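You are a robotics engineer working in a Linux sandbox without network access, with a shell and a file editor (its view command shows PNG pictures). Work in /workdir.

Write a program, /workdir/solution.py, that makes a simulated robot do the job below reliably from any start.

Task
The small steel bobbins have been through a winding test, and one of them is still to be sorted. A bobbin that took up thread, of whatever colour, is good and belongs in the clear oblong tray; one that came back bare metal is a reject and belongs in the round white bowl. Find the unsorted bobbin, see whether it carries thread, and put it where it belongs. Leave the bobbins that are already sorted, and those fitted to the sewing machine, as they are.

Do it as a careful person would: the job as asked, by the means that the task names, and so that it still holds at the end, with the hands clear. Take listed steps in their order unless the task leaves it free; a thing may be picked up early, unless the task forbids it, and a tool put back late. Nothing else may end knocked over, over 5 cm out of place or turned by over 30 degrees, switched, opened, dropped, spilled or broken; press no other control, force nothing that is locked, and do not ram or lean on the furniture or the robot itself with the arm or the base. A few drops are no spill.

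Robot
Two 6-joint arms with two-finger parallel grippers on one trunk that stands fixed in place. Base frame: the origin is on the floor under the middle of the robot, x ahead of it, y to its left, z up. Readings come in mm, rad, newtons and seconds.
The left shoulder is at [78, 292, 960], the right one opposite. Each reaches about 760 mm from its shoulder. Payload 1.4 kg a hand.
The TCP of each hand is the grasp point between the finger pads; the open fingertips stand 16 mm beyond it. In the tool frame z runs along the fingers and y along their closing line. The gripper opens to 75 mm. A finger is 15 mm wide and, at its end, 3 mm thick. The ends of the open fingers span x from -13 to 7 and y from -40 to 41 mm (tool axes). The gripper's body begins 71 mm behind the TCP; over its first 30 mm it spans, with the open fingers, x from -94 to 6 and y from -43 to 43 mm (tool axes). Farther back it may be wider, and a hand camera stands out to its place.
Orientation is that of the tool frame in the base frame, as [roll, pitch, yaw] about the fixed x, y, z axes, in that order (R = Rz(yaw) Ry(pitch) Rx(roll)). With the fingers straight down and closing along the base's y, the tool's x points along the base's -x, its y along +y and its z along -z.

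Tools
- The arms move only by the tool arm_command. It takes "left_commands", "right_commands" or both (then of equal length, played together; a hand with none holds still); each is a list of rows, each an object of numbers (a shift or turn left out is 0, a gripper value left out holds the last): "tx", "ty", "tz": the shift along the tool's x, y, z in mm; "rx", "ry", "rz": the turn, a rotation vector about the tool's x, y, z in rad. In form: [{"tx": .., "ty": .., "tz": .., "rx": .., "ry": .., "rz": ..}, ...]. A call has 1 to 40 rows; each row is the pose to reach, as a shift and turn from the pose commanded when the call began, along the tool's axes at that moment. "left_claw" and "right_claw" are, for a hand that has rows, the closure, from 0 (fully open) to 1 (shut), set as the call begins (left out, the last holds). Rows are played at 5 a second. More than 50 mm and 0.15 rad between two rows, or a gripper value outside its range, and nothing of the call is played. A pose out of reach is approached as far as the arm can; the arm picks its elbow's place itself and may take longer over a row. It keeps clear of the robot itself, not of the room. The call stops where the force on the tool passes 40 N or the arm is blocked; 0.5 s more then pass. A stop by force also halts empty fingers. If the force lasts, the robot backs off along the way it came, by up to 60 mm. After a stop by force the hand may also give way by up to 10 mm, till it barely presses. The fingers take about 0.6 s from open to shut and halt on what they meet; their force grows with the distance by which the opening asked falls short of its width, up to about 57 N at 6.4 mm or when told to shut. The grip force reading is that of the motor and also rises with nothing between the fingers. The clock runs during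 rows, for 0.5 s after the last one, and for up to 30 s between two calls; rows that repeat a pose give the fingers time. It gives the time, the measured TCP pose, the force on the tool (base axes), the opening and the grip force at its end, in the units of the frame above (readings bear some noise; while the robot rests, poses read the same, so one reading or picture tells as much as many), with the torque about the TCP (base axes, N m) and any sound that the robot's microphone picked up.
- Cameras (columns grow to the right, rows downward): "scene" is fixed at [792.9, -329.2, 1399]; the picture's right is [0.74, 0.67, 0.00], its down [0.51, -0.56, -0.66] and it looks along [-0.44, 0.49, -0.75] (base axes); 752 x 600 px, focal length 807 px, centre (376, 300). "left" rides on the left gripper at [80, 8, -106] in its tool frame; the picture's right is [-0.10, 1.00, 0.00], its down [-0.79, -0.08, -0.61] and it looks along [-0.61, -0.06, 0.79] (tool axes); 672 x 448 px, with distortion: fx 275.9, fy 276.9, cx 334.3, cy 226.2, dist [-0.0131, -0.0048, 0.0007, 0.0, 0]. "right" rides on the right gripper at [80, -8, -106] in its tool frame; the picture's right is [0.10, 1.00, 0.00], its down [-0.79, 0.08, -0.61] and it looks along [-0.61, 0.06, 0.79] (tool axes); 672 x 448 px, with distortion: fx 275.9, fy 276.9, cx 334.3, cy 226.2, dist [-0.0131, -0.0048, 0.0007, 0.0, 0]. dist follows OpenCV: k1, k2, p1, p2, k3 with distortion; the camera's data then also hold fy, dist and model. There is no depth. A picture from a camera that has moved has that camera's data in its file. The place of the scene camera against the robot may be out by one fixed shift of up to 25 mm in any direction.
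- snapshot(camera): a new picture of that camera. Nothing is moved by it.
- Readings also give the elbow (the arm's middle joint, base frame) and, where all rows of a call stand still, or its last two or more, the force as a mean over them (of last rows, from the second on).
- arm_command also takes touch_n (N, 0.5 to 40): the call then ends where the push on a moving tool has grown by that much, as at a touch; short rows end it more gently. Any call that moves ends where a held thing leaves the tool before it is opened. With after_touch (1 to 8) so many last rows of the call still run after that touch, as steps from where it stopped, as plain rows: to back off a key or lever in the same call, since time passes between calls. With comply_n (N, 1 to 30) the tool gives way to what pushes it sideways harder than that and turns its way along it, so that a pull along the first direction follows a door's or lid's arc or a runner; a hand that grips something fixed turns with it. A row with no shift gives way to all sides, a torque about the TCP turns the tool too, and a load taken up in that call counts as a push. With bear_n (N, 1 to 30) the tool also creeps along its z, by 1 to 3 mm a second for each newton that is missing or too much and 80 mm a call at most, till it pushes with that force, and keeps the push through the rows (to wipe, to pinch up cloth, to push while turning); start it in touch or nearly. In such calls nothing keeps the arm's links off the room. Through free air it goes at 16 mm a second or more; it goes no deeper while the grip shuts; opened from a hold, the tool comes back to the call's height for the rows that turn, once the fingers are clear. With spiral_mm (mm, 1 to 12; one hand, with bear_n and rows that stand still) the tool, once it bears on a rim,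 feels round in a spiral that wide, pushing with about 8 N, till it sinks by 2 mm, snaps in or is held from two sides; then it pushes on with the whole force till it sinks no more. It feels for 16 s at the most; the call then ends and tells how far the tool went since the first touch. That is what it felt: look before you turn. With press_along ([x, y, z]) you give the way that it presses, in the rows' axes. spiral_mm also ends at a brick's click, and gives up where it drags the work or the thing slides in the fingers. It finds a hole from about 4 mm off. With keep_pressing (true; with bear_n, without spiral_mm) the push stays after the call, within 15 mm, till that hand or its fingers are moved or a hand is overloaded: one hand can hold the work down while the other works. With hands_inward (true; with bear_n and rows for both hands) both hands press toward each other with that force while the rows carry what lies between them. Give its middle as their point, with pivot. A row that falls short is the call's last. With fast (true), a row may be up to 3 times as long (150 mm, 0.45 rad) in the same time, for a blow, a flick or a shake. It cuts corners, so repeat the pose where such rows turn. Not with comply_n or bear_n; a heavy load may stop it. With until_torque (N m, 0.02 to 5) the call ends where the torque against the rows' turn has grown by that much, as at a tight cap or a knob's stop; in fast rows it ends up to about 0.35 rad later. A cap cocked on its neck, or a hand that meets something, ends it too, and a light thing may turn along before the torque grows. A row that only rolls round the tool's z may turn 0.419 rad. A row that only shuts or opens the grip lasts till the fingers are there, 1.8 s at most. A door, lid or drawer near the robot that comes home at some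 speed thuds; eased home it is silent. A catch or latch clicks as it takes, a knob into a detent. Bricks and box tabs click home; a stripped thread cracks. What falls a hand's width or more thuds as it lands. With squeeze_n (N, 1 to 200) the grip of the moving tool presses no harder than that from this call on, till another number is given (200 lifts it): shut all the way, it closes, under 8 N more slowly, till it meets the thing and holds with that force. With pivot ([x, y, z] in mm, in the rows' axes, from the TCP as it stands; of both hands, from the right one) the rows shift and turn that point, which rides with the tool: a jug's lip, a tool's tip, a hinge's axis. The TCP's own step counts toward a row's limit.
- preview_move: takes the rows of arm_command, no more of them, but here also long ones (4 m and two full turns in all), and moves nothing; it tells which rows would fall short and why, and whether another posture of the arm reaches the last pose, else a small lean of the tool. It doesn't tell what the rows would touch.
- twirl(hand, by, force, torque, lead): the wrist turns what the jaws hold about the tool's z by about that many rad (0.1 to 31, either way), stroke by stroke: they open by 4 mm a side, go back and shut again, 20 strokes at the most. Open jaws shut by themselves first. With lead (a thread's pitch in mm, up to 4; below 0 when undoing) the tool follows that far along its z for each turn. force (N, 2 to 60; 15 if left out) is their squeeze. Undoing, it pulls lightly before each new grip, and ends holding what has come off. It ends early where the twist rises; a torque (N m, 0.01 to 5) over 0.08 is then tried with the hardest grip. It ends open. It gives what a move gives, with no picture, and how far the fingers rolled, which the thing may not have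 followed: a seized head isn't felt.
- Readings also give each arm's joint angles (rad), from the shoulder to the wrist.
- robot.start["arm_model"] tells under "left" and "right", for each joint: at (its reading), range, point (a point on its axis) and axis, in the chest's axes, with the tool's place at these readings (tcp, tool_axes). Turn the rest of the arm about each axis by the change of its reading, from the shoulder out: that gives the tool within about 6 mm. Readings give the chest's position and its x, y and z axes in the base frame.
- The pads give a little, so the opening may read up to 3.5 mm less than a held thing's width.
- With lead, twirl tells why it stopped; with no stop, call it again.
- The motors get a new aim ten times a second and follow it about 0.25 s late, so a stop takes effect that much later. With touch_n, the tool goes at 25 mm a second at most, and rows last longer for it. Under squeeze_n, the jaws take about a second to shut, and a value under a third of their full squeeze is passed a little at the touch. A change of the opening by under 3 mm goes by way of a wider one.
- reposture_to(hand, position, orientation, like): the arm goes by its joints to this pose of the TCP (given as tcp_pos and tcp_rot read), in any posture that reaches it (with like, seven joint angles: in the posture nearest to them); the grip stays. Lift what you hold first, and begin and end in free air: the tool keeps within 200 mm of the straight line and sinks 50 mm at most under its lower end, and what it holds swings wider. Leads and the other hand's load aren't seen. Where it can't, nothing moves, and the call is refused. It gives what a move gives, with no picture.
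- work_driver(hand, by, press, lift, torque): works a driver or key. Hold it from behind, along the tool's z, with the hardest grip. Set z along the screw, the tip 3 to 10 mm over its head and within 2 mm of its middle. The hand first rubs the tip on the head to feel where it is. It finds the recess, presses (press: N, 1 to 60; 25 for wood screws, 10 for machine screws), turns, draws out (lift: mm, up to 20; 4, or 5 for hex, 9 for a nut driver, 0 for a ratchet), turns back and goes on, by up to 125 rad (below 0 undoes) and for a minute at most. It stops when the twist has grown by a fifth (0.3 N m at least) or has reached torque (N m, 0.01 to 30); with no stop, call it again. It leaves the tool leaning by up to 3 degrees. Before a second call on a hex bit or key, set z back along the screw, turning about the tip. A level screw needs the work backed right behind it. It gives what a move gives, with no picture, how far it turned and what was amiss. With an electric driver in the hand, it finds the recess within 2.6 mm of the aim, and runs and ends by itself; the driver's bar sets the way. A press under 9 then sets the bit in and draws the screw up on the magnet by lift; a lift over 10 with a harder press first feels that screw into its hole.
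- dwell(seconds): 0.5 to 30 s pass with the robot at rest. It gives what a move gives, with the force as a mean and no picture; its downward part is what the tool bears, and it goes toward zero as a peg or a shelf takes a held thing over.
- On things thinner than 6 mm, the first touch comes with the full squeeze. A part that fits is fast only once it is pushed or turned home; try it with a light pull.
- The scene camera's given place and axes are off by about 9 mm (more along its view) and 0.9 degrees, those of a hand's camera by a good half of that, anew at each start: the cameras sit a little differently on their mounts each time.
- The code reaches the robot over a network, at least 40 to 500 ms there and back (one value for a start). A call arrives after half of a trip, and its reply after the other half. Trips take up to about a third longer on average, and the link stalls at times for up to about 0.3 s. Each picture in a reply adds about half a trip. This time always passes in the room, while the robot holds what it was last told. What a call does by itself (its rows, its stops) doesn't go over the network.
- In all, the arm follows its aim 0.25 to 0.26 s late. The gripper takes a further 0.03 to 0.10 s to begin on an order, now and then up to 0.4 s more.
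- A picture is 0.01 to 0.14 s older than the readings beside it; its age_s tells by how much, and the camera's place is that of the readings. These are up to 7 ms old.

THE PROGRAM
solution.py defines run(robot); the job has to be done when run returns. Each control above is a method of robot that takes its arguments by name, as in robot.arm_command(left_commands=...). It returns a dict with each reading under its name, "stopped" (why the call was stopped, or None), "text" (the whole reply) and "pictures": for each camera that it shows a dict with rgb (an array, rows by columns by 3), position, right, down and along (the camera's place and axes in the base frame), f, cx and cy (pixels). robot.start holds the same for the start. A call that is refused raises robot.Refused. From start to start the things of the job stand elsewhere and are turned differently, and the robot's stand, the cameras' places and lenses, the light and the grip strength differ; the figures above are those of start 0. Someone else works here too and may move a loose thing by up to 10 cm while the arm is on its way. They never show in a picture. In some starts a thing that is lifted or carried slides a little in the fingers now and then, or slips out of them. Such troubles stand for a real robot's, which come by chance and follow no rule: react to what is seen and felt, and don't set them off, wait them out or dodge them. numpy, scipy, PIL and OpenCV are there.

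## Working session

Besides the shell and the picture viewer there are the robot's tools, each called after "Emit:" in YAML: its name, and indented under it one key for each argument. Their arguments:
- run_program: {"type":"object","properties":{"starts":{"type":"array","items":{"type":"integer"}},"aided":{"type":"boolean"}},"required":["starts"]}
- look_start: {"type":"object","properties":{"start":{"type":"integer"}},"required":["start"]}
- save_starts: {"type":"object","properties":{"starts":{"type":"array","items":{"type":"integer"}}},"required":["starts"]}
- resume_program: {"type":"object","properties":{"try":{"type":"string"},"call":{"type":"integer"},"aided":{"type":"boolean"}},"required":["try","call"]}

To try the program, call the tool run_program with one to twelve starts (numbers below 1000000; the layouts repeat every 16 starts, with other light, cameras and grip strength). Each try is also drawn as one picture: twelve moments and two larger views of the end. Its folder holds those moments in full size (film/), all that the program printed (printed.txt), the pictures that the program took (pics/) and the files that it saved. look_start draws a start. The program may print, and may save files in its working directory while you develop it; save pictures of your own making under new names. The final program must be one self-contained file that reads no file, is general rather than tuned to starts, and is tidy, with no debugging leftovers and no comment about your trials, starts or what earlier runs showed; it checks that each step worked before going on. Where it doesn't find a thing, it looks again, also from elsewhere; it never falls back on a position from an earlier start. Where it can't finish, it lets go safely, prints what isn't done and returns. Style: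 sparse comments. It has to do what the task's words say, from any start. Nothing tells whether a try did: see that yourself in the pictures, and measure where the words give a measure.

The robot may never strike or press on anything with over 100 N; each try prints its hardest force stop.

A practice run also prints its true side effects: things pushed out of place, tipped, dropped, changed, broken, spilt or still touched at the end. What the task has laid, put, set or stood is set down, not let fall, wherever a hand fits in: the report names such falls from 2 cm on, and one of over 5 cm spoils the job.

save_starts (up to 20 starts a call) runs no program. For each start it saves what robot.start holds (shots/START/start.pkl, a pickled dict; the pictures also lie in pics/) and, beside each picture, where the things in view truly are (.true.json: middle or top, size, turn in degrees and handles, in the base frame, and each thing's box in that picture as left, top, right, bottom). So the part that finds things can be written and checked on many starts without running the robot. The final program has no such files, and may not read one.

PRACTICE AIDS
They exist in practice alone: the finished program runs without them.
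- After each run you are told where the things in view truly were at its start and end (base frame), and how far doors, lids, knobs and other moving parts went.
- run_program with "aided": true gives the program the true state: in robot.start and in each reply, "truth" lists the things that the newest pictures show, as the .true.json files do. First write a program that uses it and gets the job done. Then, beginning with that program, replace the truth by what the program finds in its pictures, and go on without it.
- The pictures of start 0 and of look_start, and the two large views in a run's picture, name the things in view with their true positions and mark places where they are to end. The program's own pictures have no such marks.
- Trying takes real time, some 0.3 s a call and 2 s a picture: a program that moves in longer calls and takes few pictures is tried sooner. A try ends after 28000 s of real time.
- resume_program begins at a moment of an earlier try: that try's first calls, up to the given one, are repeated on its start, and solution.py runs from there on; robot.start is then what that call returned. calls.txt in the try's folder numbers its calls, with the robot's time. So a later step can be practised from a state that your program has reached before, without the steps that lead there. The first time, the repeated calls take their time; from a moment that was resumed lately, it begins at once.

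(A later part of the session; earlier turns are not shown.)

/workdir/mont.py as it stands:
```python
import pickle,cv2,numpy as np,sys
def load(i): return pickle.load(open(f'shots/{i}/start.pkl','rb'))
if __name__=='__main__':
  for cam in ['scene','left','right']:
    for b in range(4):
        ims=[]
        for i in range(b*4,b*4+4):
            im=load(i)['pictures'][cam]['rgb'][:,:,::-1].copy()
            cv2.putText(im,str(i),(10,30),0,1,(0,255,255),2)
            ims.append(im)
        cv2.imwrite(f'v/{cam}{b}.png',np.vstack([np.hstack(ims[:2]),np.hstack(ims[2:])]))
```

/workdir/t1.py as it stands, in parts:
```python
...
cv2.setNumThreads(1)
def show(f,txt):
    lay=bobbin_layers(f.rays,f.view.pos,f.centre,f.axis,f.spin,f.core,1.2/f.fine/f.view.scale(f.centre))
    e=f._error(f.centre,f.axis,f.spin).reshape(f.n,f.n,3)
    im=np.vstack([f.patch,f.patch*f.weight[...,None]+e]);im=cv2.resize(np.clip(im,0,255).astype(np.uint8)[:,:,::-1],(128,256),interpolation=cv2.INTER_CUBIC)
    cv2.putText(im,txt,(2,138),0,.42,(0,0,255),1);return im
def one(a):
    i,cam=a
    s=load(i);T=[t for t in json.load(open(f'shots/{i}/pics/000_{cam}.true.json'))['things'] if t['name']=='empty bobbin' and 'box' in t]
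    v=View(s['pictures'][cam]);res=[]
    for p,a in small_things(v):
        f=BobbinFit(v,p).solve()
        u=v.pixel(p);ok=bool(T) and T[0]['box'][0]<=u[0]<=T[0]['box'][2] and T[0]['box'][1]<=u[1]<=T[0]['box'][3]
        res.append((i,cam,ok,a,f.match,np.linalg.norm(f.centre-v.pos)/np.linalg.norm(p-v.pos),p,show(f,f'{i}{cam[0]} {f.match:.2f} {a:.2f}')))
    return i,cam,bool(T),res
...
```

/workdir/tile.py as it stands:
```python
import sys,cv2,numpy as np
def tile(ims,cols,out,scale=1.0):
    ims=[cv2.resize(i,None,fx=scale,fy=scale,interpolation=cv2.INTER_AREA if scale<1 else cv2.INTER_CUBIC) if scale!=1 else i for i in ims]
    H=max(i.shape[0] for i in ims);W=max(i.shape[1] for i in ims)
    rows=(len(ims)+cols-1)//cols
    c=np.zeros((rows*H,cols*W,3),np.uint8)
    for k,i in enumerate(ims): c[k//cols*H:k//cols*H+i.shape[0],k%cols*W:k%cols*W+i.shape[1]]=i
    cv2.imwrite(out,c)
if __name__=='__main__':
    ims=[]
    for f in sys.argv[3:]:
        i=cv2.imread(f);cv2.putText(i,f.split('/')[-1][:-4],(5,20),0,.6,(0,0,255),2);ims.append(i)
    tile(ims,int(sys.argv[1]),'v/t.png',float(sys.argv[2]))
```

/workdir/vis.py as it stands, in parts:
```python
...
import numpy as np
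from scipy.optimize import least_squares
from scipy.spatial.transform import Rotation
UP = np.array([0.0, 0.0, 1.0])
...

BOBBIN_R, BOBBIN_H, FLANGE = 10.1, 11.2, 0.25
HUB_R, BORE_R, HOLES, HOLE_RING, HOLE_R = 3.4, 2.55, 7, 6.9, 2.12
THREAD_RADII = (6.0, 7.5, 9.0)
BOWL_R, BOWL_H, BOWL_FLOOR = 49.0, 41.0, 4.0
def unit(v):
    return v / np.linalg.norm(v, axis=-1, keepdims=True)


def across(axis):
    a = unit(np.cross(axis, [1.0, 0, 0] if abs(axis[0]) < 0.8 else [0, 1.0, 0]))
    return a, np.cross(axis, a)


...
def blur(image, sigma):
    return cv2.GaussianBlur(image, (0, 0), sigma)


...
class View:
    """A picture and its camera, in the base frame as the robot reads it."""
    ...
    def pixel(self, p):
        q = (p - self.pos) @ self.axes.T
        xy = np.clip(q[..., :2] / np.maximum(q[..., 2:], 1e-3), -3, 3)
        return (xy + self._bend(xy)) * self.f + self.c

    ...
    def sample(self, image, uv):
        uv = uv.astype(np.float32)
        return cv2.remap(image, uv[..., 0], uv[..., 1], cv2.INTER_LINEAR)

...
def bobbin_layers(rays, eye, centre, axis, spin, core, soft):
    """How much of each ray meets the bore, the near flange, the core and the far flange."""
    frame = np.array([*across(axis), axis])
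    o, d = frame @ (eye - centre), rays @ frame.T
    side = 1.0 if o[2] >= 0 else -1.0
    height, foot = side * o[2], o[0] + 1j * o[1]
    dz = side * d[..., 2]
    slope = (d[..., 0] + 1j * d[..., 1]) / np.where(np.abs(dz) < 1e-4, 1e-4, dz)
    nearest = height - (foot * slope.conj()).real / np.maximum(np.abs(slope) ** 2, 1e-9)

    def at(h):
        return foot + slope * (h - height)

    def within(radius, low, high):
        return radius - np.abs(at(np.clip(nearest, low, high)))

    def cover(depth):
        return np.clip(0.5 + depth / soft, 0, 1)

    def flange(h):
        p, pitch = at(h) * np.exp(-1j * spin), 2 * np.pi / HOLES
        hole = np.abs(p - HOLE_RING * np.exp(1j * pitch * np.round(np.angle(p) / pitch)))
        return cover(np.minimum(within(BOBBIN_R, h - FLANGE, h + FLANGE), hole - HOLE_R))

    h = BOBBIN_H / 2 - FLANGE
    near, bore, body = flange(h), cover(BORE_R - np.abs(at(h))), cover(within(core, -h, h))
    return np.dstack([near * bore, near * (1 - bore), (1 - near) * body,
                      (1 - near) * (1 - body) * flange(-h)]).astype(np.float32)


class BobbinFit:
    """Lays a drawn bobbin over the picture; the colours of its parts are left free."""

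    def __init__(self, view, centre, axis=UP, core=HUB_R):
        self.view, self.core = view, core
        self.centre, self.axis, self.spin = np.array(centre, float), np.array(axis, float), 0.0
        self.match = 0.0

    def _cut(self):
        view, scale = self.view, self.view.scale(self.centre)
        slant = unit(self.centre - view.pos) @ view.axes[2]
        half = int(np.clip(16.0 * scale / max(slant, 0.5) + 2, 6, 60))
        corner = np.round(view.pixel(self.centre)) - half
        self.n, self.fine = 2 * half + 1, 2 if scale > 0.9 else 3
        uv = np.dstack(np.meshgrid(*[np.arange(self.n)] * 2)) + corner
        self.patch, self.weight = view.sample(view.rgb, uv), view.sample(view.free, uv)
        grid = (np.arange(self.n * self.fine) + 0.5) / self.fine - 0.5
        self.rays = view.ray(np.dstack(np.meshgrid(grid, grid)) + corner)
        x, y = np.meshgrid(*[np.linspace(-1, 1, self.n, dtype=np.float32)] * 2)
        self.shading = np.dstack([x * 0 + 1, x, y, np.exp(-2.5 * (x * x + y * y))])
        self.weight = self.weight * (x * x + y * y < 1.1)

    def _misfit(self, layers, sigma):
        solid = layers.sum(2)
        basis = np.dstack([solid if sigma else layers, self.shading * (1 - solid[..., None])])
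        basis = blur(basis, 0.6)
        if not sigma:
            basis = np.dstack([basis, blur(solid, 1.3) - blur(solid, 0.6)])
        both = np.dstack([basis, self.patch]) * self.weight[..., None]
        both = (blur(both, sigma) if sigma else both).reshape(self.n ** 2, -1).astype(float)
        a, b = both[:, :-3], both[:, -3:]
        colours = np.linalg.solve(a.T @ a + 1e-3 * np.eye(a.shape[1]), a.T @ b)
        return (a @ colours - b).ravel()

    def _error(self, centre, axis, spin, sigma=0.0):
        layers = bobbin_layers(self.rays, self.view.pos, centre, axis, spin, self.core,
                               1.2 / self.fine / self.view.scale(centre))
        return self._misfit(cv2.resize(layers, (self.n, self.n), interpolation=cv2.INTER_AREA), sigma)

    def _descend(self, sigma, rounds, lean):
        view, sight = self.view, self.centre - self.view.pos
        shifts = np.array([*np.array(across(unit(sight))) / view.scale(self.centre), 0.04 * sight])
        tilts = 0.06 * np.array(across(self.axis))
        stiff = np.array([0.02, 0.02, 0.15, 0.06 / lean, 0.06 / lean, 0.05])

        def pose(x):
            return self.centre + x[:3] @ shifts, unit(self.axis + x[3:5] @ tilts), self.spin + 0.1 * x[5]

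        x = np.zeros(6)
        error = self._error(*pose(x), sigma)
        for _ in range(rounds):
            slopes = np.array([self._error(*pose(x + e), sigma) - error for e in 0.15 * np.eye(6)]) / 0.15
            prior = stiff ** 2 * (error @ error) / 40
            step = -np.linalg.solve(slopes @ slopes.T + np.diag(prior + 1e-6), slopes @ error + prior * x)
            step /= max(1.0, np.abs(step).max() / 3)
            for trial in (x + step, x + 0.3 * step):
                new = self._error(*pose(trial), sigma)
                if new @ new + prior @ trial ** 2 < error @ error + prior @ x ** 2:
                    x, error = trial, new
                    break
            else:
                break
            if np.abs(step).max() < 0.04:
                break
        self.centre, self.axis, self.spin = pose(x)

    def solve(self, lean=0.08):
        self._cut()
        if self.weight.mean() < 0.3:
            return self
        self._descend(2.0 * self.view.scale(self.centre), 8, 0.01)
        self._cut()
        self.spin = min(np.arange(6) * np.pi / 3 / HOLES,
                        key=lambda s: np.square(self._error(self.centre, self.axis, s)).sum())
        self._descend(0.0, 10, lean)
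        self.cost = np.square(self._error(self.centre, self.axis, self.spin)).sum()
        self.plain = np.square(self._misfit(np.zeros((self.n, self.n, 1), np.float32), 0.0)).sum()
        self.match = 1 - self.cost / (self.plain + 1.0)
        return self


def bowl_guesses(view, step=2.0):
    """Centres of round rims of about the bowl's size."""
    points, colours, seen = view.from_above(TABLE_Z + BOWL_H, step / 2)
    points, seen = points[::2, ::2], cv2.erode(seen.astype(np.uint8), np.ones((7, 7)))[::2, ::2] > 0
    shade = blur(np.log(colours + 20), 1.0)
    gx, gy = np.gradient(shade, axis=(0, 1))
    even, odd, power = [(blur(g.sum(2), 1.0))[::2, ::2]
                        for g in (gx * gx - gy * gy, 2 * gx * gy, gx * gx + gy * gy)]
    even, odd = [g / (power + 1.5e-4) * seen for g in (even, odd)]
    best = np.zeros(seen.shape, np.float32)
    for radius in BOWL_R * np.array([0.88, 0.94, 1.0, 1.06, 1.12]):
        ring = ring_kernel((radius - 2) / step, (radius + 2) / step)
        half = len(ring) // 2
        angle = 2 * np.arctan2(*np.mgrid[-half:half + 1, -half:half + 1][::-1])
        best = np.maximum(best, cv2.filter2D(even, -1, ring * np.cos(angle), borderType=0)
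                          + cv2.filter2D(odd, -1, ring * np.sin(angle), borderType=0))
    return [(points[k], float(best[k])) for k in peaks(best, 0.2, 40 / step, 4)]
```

View /workdir/v/t.png

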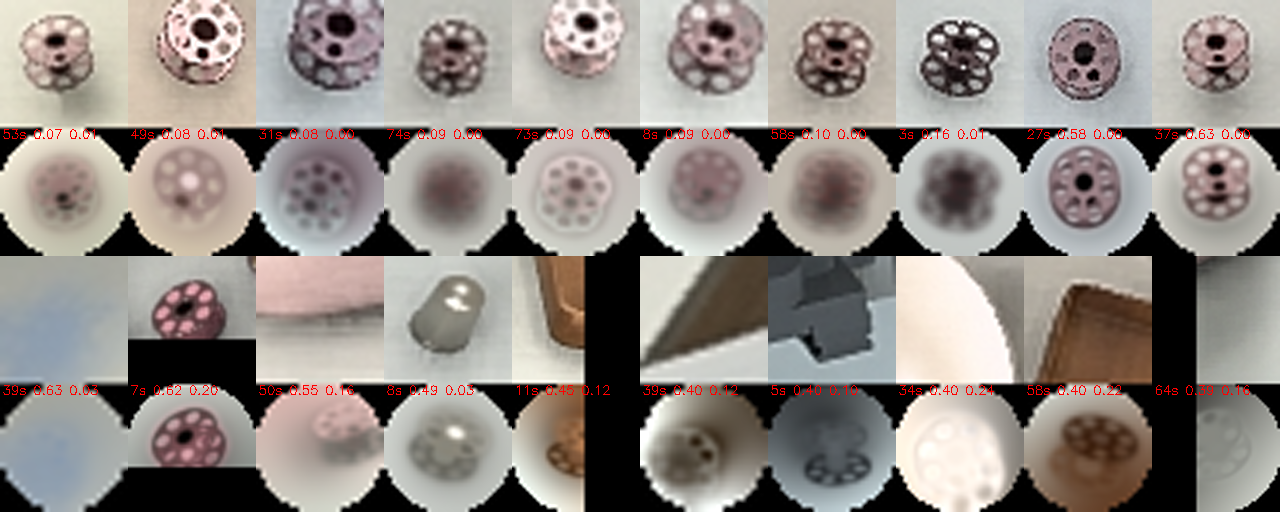

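```bash
cd /workdir; python3 - <<'E'
s=open('vis.py').read()
a=s.index('class BobbinFit');b=s.index('def bowl_guesses')
new='''class BobbinFit:
    """Lays a drawn bobbin over the picture; the colours of its parts are left free."""

    def __init__(self, view, centre, axis=UP, core=HUB_R):
        self.view, self.core = view, core
        self.centre, self.axis, self.spin = np.array(centre, float), np.array(axis, float), 0.0
        self.match = 0.0

    def _window(self, step, reach, fine=1):
        """Points of a square around the centre that faces the camera."""
        half = int(reach / step)
        ticks = ((np.arange((2 * half + 1) * fine) + 0.5) / fine - 0.5 - half) * step
        a, b = across(unit(self.centre - self.view.pos))
        return self.centre + ticks[:, None, None] * a + ticks[None, :, None] * b

    def _cut(self, least_step):
        view = self.view
        self.grain = 1 / view.scale(self.centre)
        self.step = max(least_step, 0.8 * self.grain)
        uv = view.pixel(self._window(self.step, 16.0))
        self.rays = unit(self._window(self.step, 16.0, 2) - view.pos).astype(np.float32)
        x, y = np.meshgrid(*[np.linspace(-1, 1, len(uv), dtype=np.float32)] * 2)
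        self.weight = view.sample(view.free, uv) * (x * x + y * y < 1.1)
        self.shading = np.dstack([x * 0 + 1, x, y, np.exp(-2.5 * (x * x + y * y))])
        self.patch = self._flat(view.sample(view.rgb, uv))

    def _flat(self, image):
        return (image * self.weight[..., None]).reshape(self.weight.size, -1).astype(float)

    def _basis(self, centre, axis, spin):
        layers = bobbin_layers(self.rays, self.view.pos, centre, axis, spin, self.core, 0.6 * self.step)
        layers = cv2.resize(layers, self.weight.shape, interpolation=cv2.INTER_AREA)
        layers = blur(layers, 0.65 * self.grain / self.step)
        solid = layers.sum(2)
        halo = blur(solid, 1.1 * self.grain / self.step) - solid
        return self._flat(np.dstack([layers, halo, self.shading * (1 - solid[..., None])]))

    def _misfit(self, basis):
        colours = np.linalg.solve(basis.T @ basis + 1e-3 * np.eye(basis.shape[1]), basis.T @ self.patch)
        return (basis @ colours - self.patch).ravel()

    def search(self, ranges=(0.88, 0.94, 1.0, 1.06, 1.13), axes=None, slack=7.0):
        """Tries every shift within the slack at each range, axis and turn."""
        view = self.view
        self._cut(0.9)
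        if self.weight.mean() < 0.3:
            return self
        n = len(self.weight)
        points = self._window(self.step, 16.0 + slack)
        uv = view.pixel(points)
        wide, free = view.sample(view.rgb, uv), view.sample(view.free, uv) > 0.99
        wide[~free] = np.median(wide[free], 0)
        shifted = sliding_window_view(wide, (n, n), (0, 1)) * self.weight
        count = len(shifted)
        shifted = shifted.reshape(-1, n * n).astype(float)
        smooth = np.linalg.qr(self._flat(self.shading))[0]
        shifted -= shifted @ smooth @ smooth.T
        best, middle = -1.0, self.centre
        for scale in ranges:
            for axis in [self.axis] if axes is None else axes:
                for spin in np.arange(5) * 2 * np.pi / HOLES / 5:
                    basis = self._basis(view.pos + scale * (middle - view.pos), axis, spin)[:, :-4]
                    parts = np.linalg.qr(basis - smooth @ (smooth.T @ basis))[0]
                    gain = np.square(shifted @ parts).reshape(count * count, -1).sum(1)
                    k = gain.argmax()
                    if gain[k] > best:
                        best, spot = gain[k], points[k // count + n // 2, k % count + n // 2]
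                        self.centre, self.axis, self.spin = view.pos + scale * (spot - view.pos), axis, spin
                        self.match = self._share(best, np.square(shifted[3 * k:3 * k + 3]).sum())
        return self

    def _share(self, explained, total):
        return float(explained / (total + 4e-4 * np.square(self.patch).sum() + 1.0))

    def refine(self, lean=0.08):
        self._cut(0.5)
        sight = self.centre - self.view.pos
        shifts = np.array([*np.array(across(unit(sight))) * self.grain, 0.04 * sight])
        tilts = 0.06 * np.array(across(self.axis))
        stiff = np.array([0.02, 0.02, 0.15, 0.06 / lean, 0.06 / lean, 0.05]) ** 2

        def pose(x):
            return self.centre + x[:3] @ shifts, unit(self.axis + x[3:5] @ tilts), self.spin + 0.1 * x[5]

        def error(x):
            return self._misfit(self._basis(*pose(x)))

        x = np.zeros(6)
        now = error(x)
        for _ in range(10):
            slopes = np.array([error(x + e) - now for e in 0.1 * np.eye(6)]) / 0.1
            prior = stiff * (now @ now) / 60 + 1e-6
            step = -np.linalg.solve(slopes @ slopes.T + np.diag(prior), slopes @ now + prior * x)
            step /= max(1.0, np.abs(step).max() / 2)
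            new = error(x + step)
            if new @ new + prior @ (x + step) ** 2 >= now @ now + prior @ x ** 2:
                break
            x, now = x + step, new
            if np.abs(step).max() < 0.04:
                break
        self.centre, self.axis, self.spin = pose(x)
        plain = np.square(self._misfit(self._flat(self.shading))).sum()
        self.match = self._share(plain - now @ now, plain)
        return self


'''
s=s[:a]+new+s[b:]
s=s.replace("from scipy.optimize","from numpy.lib.stride_tricks import sliding_window_view\nfrom scipy.optimize")
s=s.replace("uv[..., 1], cv2.INTER_LINEAR)","uv[..., 1], cv2.INTER_LINEAR)")
s=s.replace('''    h = BOBBIN_H / 2 - FLANGE
    near, bore, body = flange(h), cover(BORE_R - np.abs(at(h))), cover(within(core, -h, h))
    return np.dstack([near * bore, near * (1 - bore), (1 - near) * body,
                      (1 - near) * (1 - body) * flange(-h)]).astype(np.float32)
''','''    h = BOBBIN_H / 2 - FLANGE
    near, body, far = flange(h), cover(within(core, -h, h)), flange(-h)
    bore = cover(BORE_R - np.abs(at(h)))
    rim_near, rim_far = [cover(np.abs(at(k)) - BOBBIN_R + 0.5) for k in (h, -h)]
    far = far * (1 - near) * (1 - body)
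    return np.dstack([near * bore, near * (1 - bore - rim_near), (1 - near) * body, far * (1 - rim_far),
                      near * rim_near + far * rim_far]).astype(np.float32)
''')
s=s.replace("the bore, the near flange, the core and the far flange.","the bore, the near flange, the core, the far flange and the rims.")
s=s.replace("""    o, d = frame @ (eye - centre), rays @ frame.T
""","""    o, d = (frame @ (eye - centre)).tolist(), rays @ frame.T.astype(np.float32)
""").replace("np.exp(-1j * spin), 2","complex(np.exp(-1j * spin)), 2")
open('vis.py','w').write(s)
s=open('t1.py').read()
a=s.index('def show');b=s.index('def one')
s=s[:a]+'''def show(f,txt):
    n=len(f.weight);p=f.patch.reshape(n,n,3)
    e=f._misfit(f._basis(f.centre,f.axis,f.spin)).reshape(n,n,3)
    im=np.vstack([p,p+e]);im=cv2.resize(np.clip(im,0,255).astype(np.uint8)[:,:,::-1],(128,256),interpolation=cv2.INTER_CUBIC)
    cv2.putText(im,txt,(2,138),0,.42,(0,0,255),1);return im
'''+s[b:]
s=s.replace("f=BobbinFit(v,p).solve()","f=BobbinFit(v,p).search()\n        if f.match>.25: f.refine()\n        else: f._cut(.5)")
open('t1.py','w').write(s)
E
export OMP_NUM_THREADS=1 OPENBLAS_NUM_THREADS=1; time python3 t1.py scene
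```

```text
missed [] of 76
true match [0.53 0.67 0.81 0.84] ratio [0.872 0.948 0.985 1.015 1.025] clutter [0.   0.05 0.15]
real	1m41.495s
user	2m50.763s
sys	0m19.570s
```

View /workdir/v/t.png

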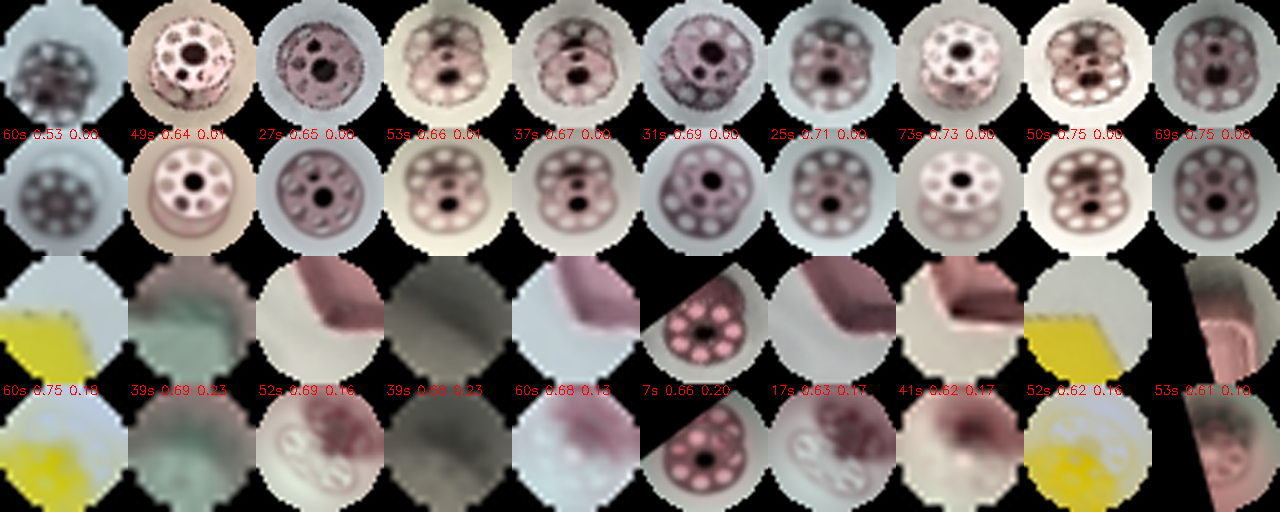

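```bash
cd /workdir; python3 - <<'E'
s=open('vis.py').read()
s=s.replace("smooth = np.linalg.qr(self._flat(self.shading))[0]","smooth = np.linalg.qr(self._flat(self.shading[..., :3]))[0]")
s=s.replace("""                    basis = self._basis(view.pos + scale * (middle - view.pos), axis, spin)[:, :-4]
""","""                    basis = self._basis(view.pos + scale * (middle - view.pos), axis, spin)[:, :-3]
""")
s=s.replace("self.shading * (1 - solid[..., None])]))","self.shading[..., ::-1] * (1 - solid[..., None])]))")
s=s.replace("""                        self.match = self._share(best, np.square(shifted[3 * k:3 * k + 3]).sum())
        return self

    def _share(self, explained, total):
        return float(explained / (total + 4e-4 * np.square(self.patch).sum() + 1.0))
""","""        self._cut(0.9)
        return self._judge()

    def _judge(self):
        \"\"\"Sets match, the share of the picture's fine detail that the drawing accounts for.\"\"\"
        def detail(flat):
            image, w = flat.reshape(*self.weight.shape, 3), np.dstack([self.weight] * 3)
            sigma = max(2.5, 1.5 * self.grain) / self.step
            return np.square(image - w * blur(image, sigma) / (blur(w, sigma) + 1e-6)).sum()

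        whole = detail(self.patch)
        left = detail(self._misfit(self._basis(self.centre, self.axis, self.spin)))
        self.match = float((whole - left) / (whole + 3e-4 * np.square(self.patch).sum() + 1.0))
        return self
""")
s=s.replace("""        plain = np.square(self._misfit(self._flat(self.shading))).sum()
        self.match = self._share(plain - now @ now, plain)
        return self
""","""        return self._judge()
""")
open('vis.py','w').write(s)
E
sed -i 's/f.match>.25/f.match>.2/' t1.py
export OMP_NUM_THREADS=1 OPENBLAS_NUM_THREADS=1; time python3 t1.py scene; cp v/t.png v/a.png;  python3 t1.py left right; python3 -c "
import cv2,numpy as np;cv2.imwrite('v/t.png',np.vstack([cv2.imread('v/a.png'),cv2.imread('v/t.png')]))"
```

```text
missed [] of 76
true match [0.61 0.71 0.83 0.87] ratio [0.872 0.948 0.985 1.012 1.025] clutter [0.   0.05 0.15]
missed [(2, 'right'), (5, 'left'), (17, 'right'), (18, 'left'), (37, 'left'), (37, 'right'), (41, 'right'), (44, 'left'), (46, 'left'), (49, 'right'), (55, 'right'), (69, 'right')] of 122
true match [0.37 0.8  0.84 0.87] ratio [0.947 0.959 1.007 1.067 1.28 ] clutter [0.   0.14 0.2 ]
real	1m25.453s
user	2m23.836s
sys	0m17.246s
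```

View /workdir/v/t.png

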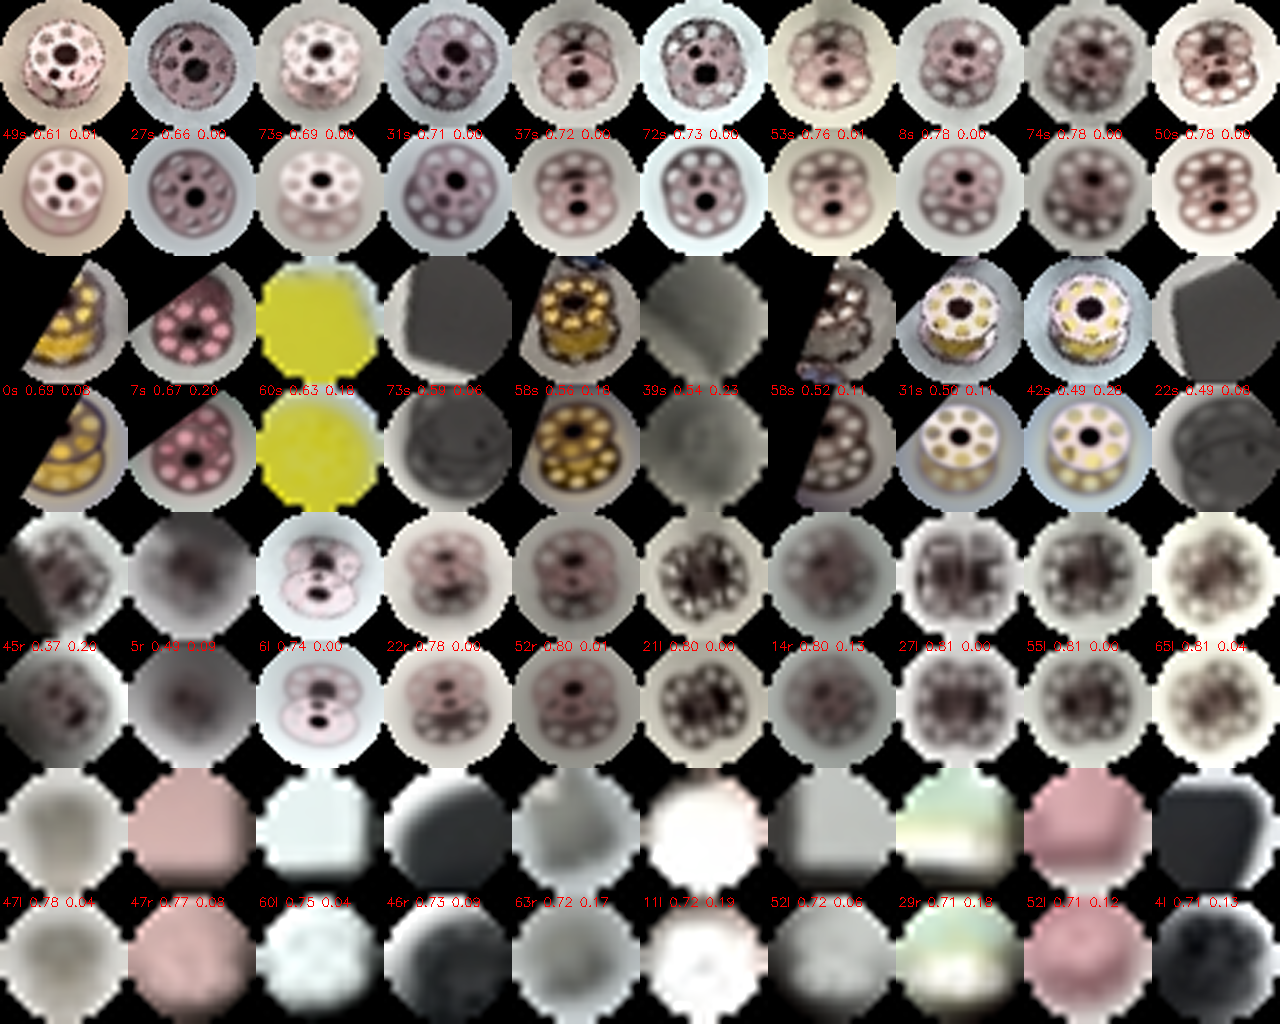

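```bash
cd /workdir; python3 - <<'E'
s=open('vis.py').read()
s=s.replace("BOBBIN_R, BOBBIN_H, FLANGE = 10.1, 11.2, 0.25","BOBBIN_R, BOBBIN_H, FLANGE = 10.25, 11.4, 0.25")
s=s.replace("3.4, 2.55, 7, 6.9, 2.12","3.45, 2.6, 7, 7.0, 2.15")
s=s.replace('''        """Sets match, the share of the picture's fine detail that the drawing accounts for."""
''','''        """Sets match: how much better the drawing explains the detail than a plain lump would."""
''')
s=s.replace("""        whole = detail(self.patch)
        left = detail(self._misfit(self._basis(self.centre, self.axis, self.spin)))
        self.match = float((whole - left) / (whole + 3e-4 * np.square(self.patch).sum() + 1.0))
""","""        lump = self._basis(self.centre, self.axis, self.spin, BOBBIN_R)
        plain = detail(self._misfit(np.column_stack([lump[:, :5].sum(1), lump[:, 5:]])))
        self.misfit = detail(self._misfit(self._basis(self.centre, self.axis, self.spin)))
        self.match = float((plain - self.misfit) / (plain + 3e-4 * np.square(self.patch).sum() + 1.0))
""")
s=s.replace("""    def _basis(self, centre, axis, spin):
        layers = bobbin_layers(self.rays, self.view.pos, centre, axis, spin, self.core, 0.6 * self.step)
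""","""    def _basis(self, centre, axis, spin, core=None):
        layers = bobbin_layers(self.rays, self.view.pos, centre, axis, spin, core or self.core,
                               0.6 * self.step)
""")
s+='''

def fit_rim(view, guess, axis=UP):
    """Fits the bowl's rim near a guess: its centre, its axis and the share of it that shows."""
    centre, angles = np.array(guess, float), np.linspace(0, 2 * np.pi, 120, endpoint=False)
    shade, prior = blur(np.log(view.grey + 20), 0.7), axis

    def rim(centre, axis, radius=BOWL_R):
        a, b = across(axis)
        return view.pixel(centre + radius * (np.outer(np.cos(angles), a) + np.outer(np.sin(angles), b)))

    for reach in (6.0, 4.0, 3.0, 2.5):
        uv, scale = rim(centre, axis), view.scale(centre)
        along = np.roll(uv, -1, 0) - np.roll(uv, 1, 0)
        out = unit(along + 1e-9) @ [[0, -1], [1, 0]]
        out *= np.sign(np.sum(out * (uv - uv.mean(0))))
        offsets = np.arange(-1, 1.001, 0.05) * max(reach * scale, 3.0)
        probes = uv[:, None] + out[:, None] * offsets[:, None]
        usable = view.sample(view.free, probes).min(1) > 0.99
        edges = np.abs(np.gradient(view.sample(shade, probes), offsets, axis=1))
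        edges = gaussian_filter1d(edges, 1.0, axis=0, mode="wrap")
        strong = edges.max(1)
        found = offsets[edges.argmax(1)]
        good = usable & (strong > 0.008) & (np.abs(found) < offsets[-2])
        if good.sum() < 30:
            return centre, axis, 0.0
        marks, tilts = uv + out * found[:, None], np.array(across(axis))

        def gaps(x):
            turned = unit(axis + x[3:] @ tilts)
            miss = np.sum((rim(centre + x[:3], turned) - marks) * out, 1)[good]
            return np.r_[miss / max(0.6 * scale, 0.6), (turned - prior) / 0.03, (centre + x[:3] - guess) / 25]

        fit = least_squares(gaps, np.zeros(5), loss="soft_l1", x_scale=[1, 1, 1, 0.02, 0.02])
        centre, axis = centre + fit.x[:3], unit(axis + fit.x[3:] @ tilts)
    return centre, axis, float((np.abs(fit.fun[:-6]) < 2).sum() / len(angles))


def fingertip_pixel(view, expected):
    """The end of the dark finger that points up the picture near the expected pixel."""
    corner = np.round(expected) - 30
    fine = np.dstack(np.meshgrid(*[np.arange(0, 64, 0.25)] * 2)) + corner
    grey = view.sample(view.grey, fine)
    dark, light = np.percentile(grey[-60:], 8), np.median(grey)
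    if light < 1.6 * dark + 10:
        return None
    labels = cv2.connectedComponents((grey < 0.55 * dark + 0.45 * light).astype(np.uint8))[1]
    finger = labels == labels[-1, grey[-1].argmin()]
    rows = np.flatnonzero(finger.any(1))
    if not 8 < rows[0] < 220 or finger[rows[0]:rows[0] + 16].sum(1).max() > 48:
        return None
    end = slice(rows[0] + 4, rows[0] + 12)
    return np.array([fine[end][finger[end]][:, 0].mean(), fine[rows[0], 0, 1]])
'''
s=s.replace("from scipy.optimize","from scipy.ndimage import gaussian_filter1d\nfrom scipy.optimize")
open('vis.py','w').write(s)
E
cat > t2.py <<'E'
from vis import *
from mont import load
import pickle
def cal(v,p,R,op):
    tips=np.array([[7,s*(op/2+1.3),16] for s in(-1,1)])@R.T+p
    uv=[fingertip_pixel(v,v.pixel(t)) for t in tips]
    if any(u is None for u in uv): return None
    r=least_squares(lambda x:(v.pixel(tips-R@x)-uv).ravel(),np.zeros(3))
    return np.r_[r.x,np.abs(r.fun).max()]
for h in['left','right']:
    o=[]
    for i in range(76):
        s=load(i);c=cal(View(s['pictures'][h]),np.array(s[h+'_tcp_pos']),Rotation.from_euler('xyz',s[h+'_tcp_rot']).as_matrix(),s[h+'_opening'])
        if c is not None:o.append(c)
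    o=np.array(o);print(h,len(o));print(np.percentile(o,[0,16,50,84,100],axis=0).round(1))
for run in ['002','003']:
  for t,r,c in pickle.load(open(f'runs/{run}_start0/log.pkl','rb')):
    if 'left_tcp_pos' in r: s=r
    if t.startswith('snapleft') or t.startswith('snap_left'):
        h='left';c=cal(View(r['pictures'][h]),np.array(s[h+'_tcp_pos']),Rotation.from_euler('xyz',s[h+'_tcp_rot']).as_matrix(),s[h+'_opening'])
        print(s[h+'_opening'],c if c is None else c.round(2))
E
export OMP_NUM_THREADS=1 OPENBLAS_NUM_THREADS=1; python3 t2.py;  python3 t1.py scene; cp v/t.png v/a.png;  python3 t1.py left right; python3 -c "
import cv2,numpy as np;cv2.imwrite('v/t.png',np.vstack([cv2.imread('v/a.png'),cv2.imread('v/t.png')]))"
```

```text
left 73
[[-14.6  -8.6  -4.8   0. ]
 [ -5.9  -4.1  -1.    0.1]
 [ -0.1   0.    3.8   0.3]
 [  5.5   3.4   9.4   0.7]
 [ 10.    7.4  21.8  16.9]]
right 75
[[ -9.   -7.2 -13.4   0. ]
 [ -4.1  -1.6  -4.8   0.1]
 [ -0.1   1.    1.6   0.2]
 [  5.4   3.8   7.6   0.5]
 [ 10.7   8.6  11.8   1. ]]
75.1 [ 1.65 -0.91  6.94  0.02]
75.1 [ 1.86 -1.2   7.32  0.01]
75.1 [ 1.84 -0.62  7.18  0.07]
40.9 [ 0.88 -1.19  8.44  0.04]
0.0 [ 2.653355e+04  2.428210e+03 -4.114535e+04  1.000000e-02]
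41.1 [ 1.35 -1.    8.9   0.14]
74.9 [ 3.18 -1.51  7.51  0.15]
74.9 None
74.9 [ 1.89 -1.44  6.94  0.14]
missed [] of 76
true match [0.55 0.68 0.78 0.83] ratio [0.887 0.962 1.001 1.028 1.042] clutter [0.   0.05 0.16]
missed [(2, 'right'), (5, 'left'), (17, 'right'), (18, 'left'), (29, 'right'), (37, 'left'), (37, 'right'), (41, 'right'), (44, 'left'), (46, 'left'), (49, 'right'), (55, 'right'), (69, 'right')] of 122
true match [0.17 0.73 0.77 0.81] ratio [0.963 0.976 1.025 1.088 1.295] clutter [0.   0.14 0.2 ]
```

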